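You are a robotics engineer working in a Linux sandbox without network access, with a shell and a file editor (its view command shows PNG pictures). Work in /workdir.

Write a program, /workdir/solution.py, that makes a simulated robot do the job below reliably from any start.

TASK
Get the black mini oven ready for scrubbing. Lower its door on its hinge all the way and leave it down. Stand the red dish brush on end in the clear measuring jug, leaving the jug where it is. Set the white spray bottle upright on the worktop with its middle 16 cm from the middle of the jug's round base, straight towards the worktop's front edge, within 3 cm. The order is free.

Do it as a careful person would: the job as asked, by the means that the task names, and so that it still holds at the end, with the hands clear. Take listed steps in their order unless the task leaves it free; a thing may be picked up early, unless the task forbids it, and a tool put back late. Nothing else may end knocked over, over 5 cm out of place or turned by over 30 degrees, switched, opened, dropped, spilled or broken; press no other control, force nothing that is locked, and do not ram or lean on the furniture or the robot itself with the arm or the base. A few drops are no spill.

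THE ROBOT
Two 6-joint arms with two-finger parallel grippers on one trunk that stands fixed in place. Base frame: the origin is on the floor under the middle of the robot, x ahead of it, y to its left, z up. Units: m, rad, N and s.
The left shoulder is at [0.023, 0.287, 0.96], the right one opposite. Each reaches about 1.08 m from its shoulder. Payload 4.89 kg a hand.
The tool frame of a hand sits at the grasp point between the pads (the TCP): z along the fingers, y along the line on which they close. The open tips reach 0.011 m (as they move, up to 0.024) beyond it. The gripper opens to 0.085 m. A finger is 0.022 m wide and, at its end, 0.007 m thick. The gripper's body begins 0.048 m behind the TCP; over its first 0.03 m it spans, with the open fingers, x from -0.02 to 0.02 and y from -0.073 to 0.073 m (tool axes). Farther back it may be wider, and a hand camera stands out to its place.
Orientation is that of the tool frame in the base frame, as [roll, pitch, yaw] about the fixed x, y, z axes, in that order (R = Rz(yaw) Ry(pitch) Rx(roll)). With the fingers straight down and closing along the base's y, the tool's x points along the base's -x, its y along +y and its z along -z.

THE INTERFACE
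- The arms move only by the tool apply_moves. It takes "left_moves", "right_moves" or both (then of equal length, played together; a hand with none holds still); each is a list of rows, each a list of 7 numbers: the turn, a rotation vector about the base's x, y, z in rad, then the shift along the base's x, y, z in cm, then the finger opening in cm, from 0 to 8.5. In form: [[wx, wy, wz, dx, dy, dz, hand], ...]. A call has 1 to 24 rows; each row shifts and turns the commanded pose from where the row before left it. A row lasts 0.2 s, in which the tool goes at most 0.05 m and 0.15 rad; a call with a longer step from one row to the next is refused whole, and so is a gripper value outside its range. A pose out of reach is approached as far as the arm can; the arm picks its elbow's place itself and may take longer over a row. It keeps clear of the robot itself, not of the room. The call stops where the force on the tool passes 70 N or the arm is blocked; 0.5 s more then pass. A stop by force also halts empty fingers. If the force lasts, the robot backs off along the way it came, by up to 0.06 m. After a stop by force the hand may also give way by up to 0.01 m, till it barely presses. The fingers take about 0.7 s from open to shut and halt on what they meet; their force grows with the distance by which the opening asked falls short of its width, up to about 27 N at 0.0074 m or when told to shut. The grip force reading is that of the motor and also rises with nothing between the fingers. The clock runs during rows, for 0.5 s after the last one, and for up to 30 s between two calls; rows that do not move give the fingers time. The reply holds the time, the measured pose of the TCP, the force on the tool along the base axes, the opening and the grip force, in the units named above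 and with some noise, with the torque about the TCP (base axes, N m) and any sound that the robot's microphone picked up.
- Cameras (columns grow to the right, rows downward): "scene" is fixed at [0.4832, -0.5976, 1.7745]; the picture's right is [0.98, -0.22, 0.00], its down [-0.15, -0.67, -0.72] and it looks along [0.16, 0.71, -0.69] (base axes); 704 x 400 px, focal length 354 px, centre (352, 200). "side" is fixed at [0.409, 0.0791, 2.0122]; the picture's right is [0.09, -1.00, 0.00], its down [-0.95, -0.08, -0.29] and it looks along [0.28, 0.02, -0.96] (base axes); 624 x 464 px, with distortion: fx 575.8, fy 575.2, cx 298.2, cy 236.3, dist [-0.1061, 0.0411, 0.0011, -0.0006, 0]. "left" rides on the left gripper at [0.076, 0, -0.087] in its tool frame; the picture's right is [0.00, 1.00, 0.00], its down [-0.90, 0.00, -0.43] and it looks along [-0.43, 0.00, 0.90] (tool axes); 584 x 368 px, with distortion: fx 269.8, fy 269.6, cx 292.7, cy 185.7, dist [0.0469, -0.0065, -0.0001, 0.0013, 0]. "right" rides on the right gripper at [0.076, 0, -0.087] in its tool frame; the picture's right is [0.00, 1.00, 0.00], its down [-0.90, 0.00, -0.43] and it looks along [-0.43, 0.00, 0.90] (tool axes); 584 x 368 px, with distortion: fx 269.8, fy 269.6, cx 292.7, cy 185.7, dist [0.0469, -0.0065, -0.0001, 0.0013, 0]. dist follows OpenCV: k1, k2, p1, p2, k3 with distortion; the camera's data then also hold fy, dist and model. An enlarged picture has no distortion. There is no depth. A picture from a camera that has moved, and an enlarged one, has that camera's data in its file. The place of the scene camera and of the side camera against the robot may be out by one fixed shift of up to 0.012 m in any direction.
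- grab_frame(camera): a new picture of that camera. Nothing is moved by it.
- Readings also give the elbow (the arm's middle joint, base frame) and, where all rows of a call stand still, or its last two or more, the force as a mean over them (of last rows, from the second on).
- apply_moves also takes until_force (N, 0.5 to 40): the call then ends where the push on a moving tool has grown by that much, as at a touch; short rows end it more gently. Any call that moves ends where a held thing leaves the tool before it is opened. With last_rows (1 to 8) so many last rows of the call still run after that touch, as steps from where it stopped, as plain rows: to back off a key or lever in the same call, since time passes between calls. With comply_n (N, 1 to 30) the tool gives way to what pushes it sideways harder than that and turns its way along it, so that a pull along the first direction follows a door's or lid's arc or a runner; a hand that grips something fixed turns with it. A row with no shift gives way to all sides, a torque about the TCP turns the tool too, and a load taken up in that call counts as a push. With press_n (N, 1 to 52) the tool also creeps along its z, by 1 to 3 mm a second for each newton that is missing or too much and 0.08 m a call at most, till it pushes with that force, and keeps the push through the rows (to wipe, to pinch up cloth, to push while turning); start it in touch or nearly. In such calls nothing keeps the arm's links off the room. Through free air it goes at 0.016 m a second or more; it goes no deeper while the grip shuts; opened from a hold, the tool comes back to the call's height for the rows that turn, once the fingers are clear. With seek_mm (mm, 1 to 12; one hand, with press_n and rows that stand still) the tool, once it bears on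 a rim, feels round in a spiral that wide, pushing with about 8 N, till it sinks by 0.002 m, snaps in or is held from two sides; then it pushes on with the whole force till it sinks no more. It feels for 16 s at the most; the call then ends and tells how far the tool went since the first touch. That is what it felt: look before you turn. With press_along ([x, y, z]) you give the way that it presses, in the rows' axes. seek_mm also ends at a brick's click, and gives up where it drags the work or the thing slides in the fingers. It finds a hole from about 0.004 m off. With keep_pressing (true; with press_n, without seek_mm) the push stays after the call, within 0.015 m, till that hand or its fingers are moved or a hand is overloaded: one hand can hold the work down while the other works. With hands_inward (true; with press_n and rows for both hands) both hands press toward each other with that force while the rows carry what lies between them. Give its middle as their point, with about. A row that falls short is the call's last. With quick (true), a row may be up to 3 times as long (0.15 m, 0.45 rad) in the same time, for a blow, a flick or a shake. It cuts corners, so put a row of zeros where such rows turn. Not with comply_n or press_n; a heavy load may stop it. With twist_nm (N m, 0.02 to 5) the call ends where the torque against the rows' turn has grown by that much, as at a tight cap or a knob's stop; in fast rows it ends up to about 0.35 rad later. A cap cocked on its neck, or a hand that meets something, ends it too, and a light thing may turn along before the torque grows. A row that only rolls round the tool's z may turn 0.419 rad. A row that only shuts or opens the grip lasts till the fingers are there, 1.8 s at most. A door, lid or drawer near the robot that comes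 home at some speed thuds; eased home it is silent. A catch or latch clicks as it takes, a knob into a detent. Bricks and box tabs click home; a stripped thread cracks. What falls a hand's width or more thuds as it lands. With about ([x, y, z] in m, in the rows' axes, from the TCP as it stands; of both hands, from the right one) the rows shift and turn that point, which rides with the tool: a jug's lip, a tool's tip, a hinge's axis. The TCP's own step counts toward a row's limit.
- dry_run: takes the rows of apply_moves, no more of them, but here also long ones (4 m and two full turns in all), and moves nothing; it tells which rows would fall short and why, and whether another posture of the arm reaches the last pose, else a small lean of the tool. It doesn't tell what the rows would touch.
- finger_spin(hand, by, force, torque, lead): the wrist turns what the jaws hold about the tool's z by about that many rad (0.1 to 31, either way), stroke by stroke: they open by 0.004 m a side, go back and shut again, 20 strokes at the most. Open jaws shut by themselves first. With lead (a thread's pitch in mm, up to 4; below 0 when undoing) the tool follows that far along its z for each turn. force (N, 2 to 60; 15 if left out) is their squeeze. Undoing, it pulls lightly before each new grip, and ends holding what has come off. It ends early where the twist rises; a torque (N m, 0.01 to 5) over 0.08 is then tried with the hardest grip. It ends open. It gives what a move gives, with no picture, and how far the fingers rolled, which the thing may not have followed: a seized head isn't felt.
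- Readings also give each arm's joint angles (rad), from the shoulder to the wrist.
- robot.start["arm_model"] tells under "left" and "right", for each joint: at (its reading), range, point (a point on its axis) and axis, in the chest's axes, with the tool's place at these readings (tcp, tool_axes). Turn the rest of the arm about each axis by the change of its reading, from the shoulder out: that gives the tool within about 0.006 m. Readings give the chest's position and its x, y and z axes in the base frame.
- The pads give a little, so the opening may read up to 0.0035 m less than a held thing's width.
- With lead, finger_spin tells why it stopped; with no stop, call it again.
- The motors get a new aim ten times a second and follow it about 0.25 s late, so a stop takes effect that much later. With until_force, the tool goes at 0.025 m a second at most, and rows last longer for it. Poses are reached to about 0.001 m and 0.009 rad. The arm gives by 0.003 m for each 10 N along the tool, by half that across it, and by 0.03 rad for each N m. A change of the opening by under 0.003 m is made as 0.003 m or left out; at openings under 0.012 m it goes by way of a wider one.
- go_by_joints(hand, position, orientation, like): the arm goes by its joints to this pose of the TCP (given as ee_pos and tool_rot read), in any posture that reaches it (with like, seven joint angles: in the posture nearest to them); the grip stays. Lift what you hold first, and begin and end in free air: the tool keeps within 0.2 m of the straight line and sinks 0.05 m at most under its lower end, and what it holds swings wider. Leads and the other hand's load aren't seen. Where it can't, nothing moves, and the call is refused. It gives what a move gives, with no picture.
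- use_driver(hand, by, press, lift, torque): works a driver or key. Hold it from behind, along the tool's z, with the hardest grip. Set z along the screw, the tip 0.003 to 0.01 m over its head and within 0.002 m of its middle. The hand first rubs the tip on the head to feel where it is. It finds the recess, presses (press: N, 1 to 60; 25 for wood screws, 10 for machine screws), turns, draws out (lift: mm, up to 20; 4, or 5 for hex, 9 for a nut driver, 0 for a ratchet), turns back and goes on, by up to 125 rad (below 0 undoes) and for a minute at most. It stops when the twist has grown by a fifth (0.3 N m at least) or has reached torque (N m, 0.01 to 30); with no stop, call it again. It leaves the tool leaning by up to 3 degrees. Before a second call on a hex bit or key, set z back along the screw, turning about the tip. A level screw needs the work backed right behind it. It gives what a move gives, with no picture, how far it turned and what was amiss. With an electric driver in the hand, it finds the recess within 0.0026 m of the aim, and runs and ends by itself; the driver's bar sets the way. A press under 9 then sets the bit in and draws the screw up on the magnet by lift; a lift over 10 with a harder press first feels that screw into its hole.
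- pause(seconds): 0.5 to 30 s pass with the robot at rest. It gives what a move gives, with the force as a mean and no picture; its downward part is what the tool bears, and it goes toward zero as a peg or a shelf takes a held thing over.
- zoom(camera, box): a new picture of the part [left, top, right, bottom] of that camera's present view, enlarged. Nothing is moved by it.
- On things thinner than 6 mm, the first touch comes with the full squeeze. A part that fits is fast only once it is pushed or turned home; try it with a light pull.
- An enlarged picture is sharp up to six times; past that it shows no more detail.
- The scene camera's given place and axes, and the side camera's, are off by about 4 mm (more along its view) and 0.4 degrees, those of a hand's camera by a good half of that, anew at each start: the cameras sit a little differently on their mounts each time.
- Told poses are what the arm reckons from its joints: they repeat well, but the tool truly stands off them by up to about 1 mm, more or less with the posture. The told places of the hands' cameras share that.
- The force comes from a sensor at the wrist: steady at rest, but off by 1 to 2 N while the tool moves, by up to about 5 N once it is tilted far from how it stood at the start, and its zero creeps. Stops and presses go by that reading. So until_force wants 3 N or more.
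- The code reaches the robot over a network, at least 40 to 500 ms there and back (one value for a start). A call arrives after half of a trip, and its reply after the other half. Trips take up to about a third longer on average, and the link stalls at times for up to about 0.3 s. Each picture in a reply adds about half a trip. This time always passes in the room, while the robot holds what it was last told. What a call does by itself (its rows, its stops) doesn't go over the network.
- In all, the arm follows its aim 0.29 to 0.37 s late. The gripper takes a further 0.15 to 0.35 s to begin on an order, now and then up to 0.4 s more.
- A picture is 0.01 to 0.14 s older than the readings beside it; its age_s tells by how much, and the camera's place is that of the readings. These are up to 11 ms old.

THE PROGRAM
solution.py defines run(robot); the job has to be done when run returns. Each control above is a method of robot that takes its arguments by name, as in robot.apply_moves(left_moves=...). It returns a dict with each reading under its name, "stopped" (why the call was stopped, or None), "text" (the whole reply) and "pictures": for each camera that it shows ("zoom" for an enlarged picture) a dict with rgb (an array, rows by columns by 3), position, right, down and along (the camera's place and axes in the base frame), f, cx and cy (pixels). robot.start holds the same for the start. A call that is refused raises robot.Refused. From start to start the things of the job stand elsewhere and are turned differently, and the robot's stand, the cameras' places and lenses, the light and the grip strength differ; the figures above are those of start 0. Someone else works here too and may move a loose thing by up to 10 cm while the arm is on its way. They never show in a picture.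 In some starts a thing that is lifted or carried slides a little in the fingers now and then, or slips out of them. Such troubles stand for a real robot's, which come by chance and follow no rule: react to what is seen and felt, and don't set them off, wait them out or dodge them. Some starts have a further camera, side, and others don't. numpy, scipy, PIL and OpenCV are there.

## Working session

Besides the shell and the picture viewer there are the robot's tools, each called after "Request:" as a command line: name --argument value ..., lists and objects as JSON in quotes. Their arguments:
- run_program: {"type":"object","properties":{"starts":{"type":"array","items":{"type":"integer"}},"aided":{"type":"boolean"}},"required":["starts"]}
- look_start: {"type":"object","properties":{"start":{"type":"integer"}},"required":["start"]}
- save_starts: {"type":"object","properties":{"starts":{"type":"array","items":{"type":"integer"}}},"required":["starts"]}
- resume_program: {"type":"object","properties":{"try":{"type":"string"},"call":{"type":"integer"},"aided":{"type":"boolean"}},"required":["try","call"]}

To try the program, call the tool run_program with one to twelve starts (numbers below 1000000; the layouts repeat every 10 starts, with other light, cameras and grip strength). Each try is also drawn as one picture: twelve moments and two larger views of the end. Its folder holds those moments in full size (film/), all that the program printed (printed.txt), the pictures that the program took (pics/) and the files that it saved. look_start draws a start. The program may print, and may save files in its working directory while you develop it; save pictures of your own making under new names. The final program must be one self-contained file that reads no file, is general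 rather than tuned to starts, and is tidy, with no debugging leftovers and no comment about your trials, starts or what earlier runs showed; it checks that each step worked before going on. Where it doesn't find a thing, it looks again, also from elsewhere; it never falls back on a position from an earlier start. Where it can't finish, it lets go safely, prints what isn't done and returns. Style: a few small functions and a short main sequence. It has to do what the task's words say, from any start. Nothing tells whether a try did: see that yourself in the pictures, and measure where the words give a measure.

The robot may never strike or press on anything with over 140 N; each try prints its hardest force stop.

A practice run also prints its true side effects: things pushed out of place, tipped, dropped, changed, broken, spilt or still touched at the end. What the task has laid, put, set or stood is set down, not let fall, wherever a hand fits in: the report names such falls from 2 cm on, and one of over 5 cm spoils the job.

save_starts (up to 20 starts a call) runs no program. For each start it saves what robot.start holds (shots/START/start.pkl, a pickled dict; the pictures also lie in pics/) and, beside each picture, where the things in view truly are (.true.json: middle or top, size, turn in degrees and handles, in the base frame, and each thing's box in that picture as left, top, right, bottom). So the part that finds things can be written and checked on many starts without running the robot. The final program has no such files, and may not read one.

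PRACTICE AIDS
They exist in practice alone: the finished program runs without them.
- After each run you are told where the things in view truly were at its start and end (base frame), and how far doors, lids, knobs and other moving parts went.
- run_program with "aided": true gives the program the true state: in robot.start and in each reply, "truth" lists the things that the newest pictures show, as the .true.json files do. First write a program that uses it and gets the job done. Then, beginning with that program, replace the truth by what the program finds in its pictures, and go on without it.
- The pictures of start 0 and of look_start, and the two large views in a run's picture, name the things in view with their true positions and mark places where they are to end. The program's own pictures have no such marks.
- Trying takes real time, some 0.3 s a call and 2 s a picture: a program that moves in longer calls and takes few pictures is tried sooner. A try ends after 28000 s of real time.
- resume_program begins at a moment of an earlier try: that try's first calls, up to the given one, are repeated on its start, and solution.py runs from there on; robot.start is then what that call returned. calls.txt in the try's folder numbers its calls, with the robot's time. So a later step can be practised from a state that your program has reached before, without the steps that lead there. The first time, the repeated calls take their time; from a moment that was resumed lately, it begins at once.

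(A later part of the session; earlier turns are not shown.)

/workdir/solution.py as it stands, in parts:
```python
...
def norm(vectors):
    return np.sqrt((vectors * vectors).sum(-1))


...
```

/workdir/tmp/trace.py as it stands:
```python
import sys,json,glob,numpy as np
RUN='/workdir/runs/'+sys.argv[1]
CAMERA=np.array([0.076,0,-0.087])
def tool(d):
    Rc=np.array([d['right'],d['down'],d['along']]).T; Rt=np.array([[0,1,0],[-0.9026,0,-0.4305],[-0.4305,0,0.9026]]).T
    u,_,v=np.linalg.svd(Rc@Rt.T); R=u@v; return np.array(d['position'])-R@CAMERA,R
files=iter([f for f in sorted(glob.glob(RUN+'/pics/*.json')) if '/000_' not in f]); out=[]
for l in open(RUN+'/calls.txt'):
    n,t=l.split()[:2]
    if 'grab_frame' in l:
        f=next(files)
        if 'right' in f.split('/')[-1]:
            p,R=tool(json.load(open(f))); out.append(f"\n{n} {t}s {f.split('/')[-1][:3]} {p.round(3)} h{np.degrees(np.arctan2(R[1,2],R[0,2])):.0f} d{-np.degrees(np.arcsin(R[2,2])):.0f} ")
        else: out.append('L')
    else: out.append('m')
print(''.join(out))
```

```bash
cd /workdir && md5sum solution.py runs/035_start114/solution.py && python3 - <<'EOF'
import numpy as np, glob
from PIL import Image, ImageDraw
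d={105:((.808,-.187),(.646,-.19)),106:((.933,-.128),(.775,-.127)),107:((.934,-.178),(.769,-.176)),108:((.705,-.184),(.541,-.185)),109:((.968,-.313),(.807,-.315)),
110:((.757,-.135),(.598,-.131)),111:((.8,-.198),(.643,-.2)),112:((.884,-.217),(.724,-.213)),113:((.93,-.328),(.77,-.325)),114:((.889,-.156),(.727,-.153))}
print({k:round(1000*float(np.linalg.norm(np.subtract(c,j)+[.16,0])),1) for k,(j,c) in d.items()})
o=Image.new('RGB',(480*4,300*3))
for i,k in enumerate(d):
    im=Image.open(sorted(glob.glob(f'runs/035_start{k}/film/*'))[11]).convert('RGB').resize((480,300),Image.LANCZOS)
    ImageDraw.Draw(im).text((4,2),str(k),fill=(255,255,0)); o.paste(im,(480*(i%4),300*(i//4)))
o.save('tmp/ends35.png')
EOF
for k in 105 106 107 108 109 110 111 112 113 114; do echo "== $k $(cat runs/035_start$k/printed.txt)"; python3 tmp/trace.py 035_start$k | awk '{print prev " -> " $0; prev=$NF}' | grep -E " m{1,2}L(mL|m+)$| LmL$" | grep -v "^mmmL -> .* LmL$" | cut -c1-90; done
```

```text
69e64d6ac8c2ab91bb81c13833391fa6  solution.py
69e64d6ac8c2ab91bb81c13833391fa6  runs/035_start114/solution.py
{105: 3.6, 106: 2.2, 107: 5.4, 108: 4.1, 109: 2.2, 110: 4.1, 111: 3.6, 112: 4.0, 113: 3.0, 114: 3.6}
== 105 
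mmL -> 8 7.8s 009 [ 0.531 -0.032  1.301] h-7 d77 mLm
mLmmmmmmmmmmmmmmLmmmm -> 147 216.4s 173 [ 0.531 -0.031  1.302] h-7 d77 mLm
== 106 
mmL -> 8 11.5s 009 [0.58  0.02  1.302] h-8 d77 mLm
mLmmmmmmmmmmmmmmmmLm -> 137 255.5s 166 [0.581 0.018 1.303] h-7 d77 mLm
== 107 
mmL -> 8 11.0s 009 [ 0.58  -0.029  1.302] h-7 d77 mLm
mLmmmmmmmmmmmmmmmmLm -> 143 266.6s 172 [ 0.578 -0.03   1.302] h-7 d77 mLm
== 108 
mmL -> 8 8.0s 009 [ 0.422 -0.035  1.302] h-7 d77 mLm
mmmL -> 95 127.0s 114 [0.813 0.041 1.123] h86 d20 mmLmL
mLmmmmmmmmmmmmmmLmmmm -> 149 249.6s 179 [ 0.421 -0.033  1.301] h-8 d77 mLm
== 109 stand_brush: the brush slipped out
mmL -> 8 10.8s 009 [ 0.631 -0.133  1.302] h-7 d76 mLm
mmmL -> 134 178.2s 158 [ 1.026 -0.127  1.124] h50 d20 mmLmL
mLmmmmmmmmmmmmmmmmLm -> 184 286.8s 217 [ 0.63  -0.131  1.302] h-7 d77 mLm
== 110 
mmL -> 8 8.7s 009 [ 0.527 -0.08   1.302] h-8 d76 mLm
mLmmmmmmmmmmmmmmmmmLmm -> 145 229.7s 172 [ 0.527 -0.08   1.302] h-9 d77 mLm
== 111 
mmL -> 8 9.3s 009 [ 0.575 -0.084  1.302] h-7 d76 mLm
mL -> 57 65.0s 067 [ 0.81  -0.219  1.255] h17 d13 mLmL
LmL -> 110 138.2s 130 [ 0.83  -0.049  1.134] h88 d20 mmLmL
mLmmmmmmmmmmmmmmmmLm -> 157 243.5s 185 [ 0.575 -0.083  1.303] h-8 d76 mLm
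== 112 
mmL -> 8 8.8s 009 [ 0.579 -0.09   1.302] h-7 d76 mLm
mmmL -> 104 120.6s 122 [ 0.942 -0.045  1.125] h49 d25 mLmL
mLmmmmmmmmmmmmmmmmLm -> 153 228.0s 181 [ 0.574 -0.085  1.302] h-9 d77 mLm
== 113 
mmL -> 8 9.3s 009 [ 0.629 -0.079  1.302] h-7 d77 mLm
mL -> 42 45.6s 049 [ 0.837 -0.166  1.061] h10 d71 mLmL
mLmmmmmmmmmmmmmmmmLm -> 151 218.8s 179 [ 0.627 -0.078  1.303] h-7 d76 mLm
== 114 
mmL -> 8 9.9s 009 [ 0.525 -0.03   1.302] h-7 d77 mLm
mmmL -> 41 57.2s 049 [0.604 0.17  0.979] h-32 d82 mmLmL
mLmmmmmmmmmmmmmmLmm -> 199 335.0s 234 [ 0.525 -0.029  1.302] h-8 d77 mLm
```

View /workdir/tmp/ends35.png

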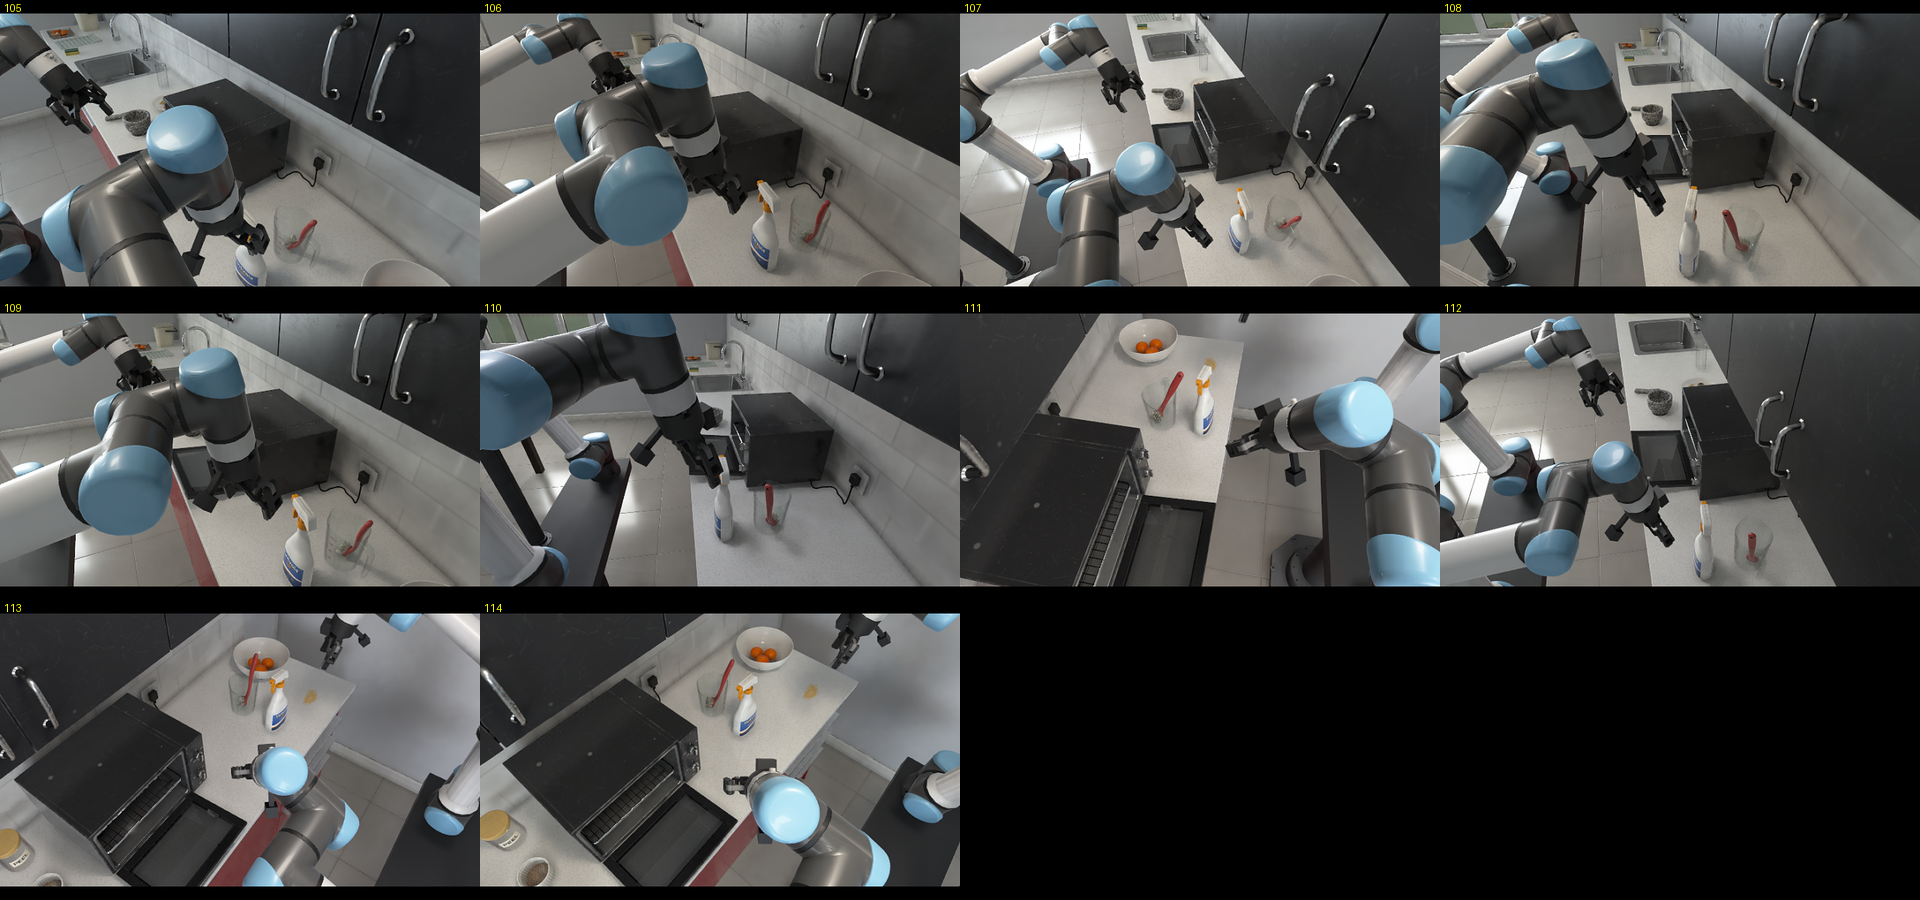

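View /workdir/runs/035_start109/film.png

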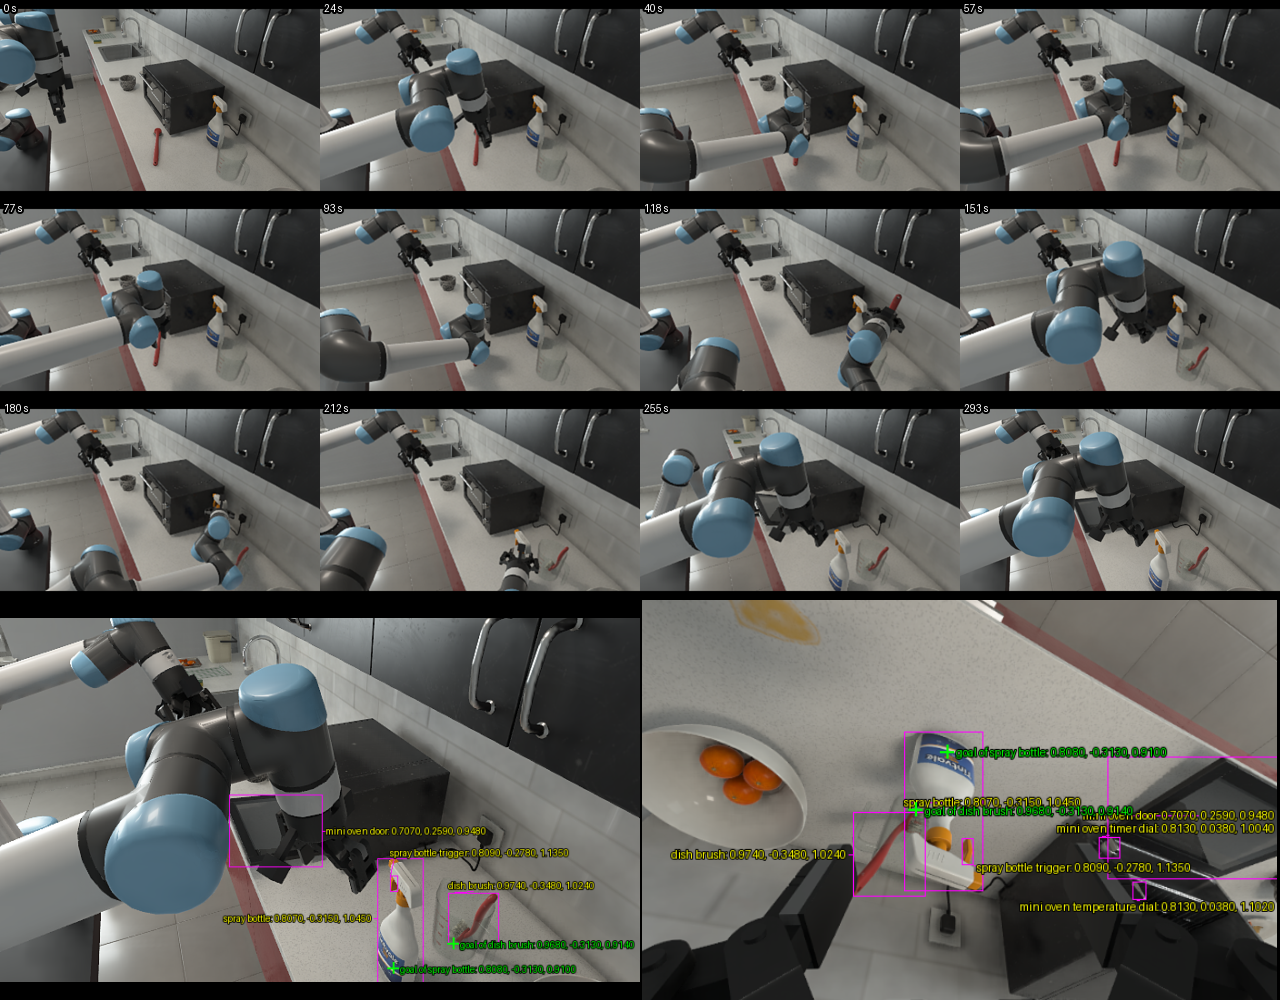

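```bash
cd /workdir && python3 tmp/trace.py 035_start109 | sed -n 8,22p | cut -c1-90
```

```text
24 32.8s 028 [ 0.685 -0.156  1.081] h51 d81 mL
27 35.3s 032 [ 0.7   -0.101  1.024] h65 d80 LL
30 36.7s 035 [ 0.7   -0.102  1.024] h65 d80 mL
33 40.4s 039 [ 0.705 -0.092  0.975] h65 d80 mmmmmmmm
42 60.7s 051 [ 0.63  -0.132  1.302] h-6 d77 Lm
45 63.8s 055 [ 0.624 -0.378  1.307] h26 d74 mL
48 72.2s 059 [ 0.641 -0.323  1.251] h22 d76 mL
51 75.1s 062 [ 0.655 -0.268  1.194] h21 d79 mL
54 77.9s 066 [ 0.671 -0.214  1.137] h31 d81 mL
57 80.8s 069 [ 0.686 -0.159  1.081] h47 d81 mL
60 83.5s 073 [ 0.702 -0.105  1.025] h59 d80 LL
63 84.9s 076 [ 0.702 -0.105  1.025] h59 d80 mL
66 88.6s 080 [ 0.709 -0.096  0.975] h59 d80 mmmL
71 96.3s 086 [ 0.713 -0.088  0.976] h62 d80 LmL
75 101.1s 091 [ 0.7   -0.092  1.009] h-74 d83 mL
```

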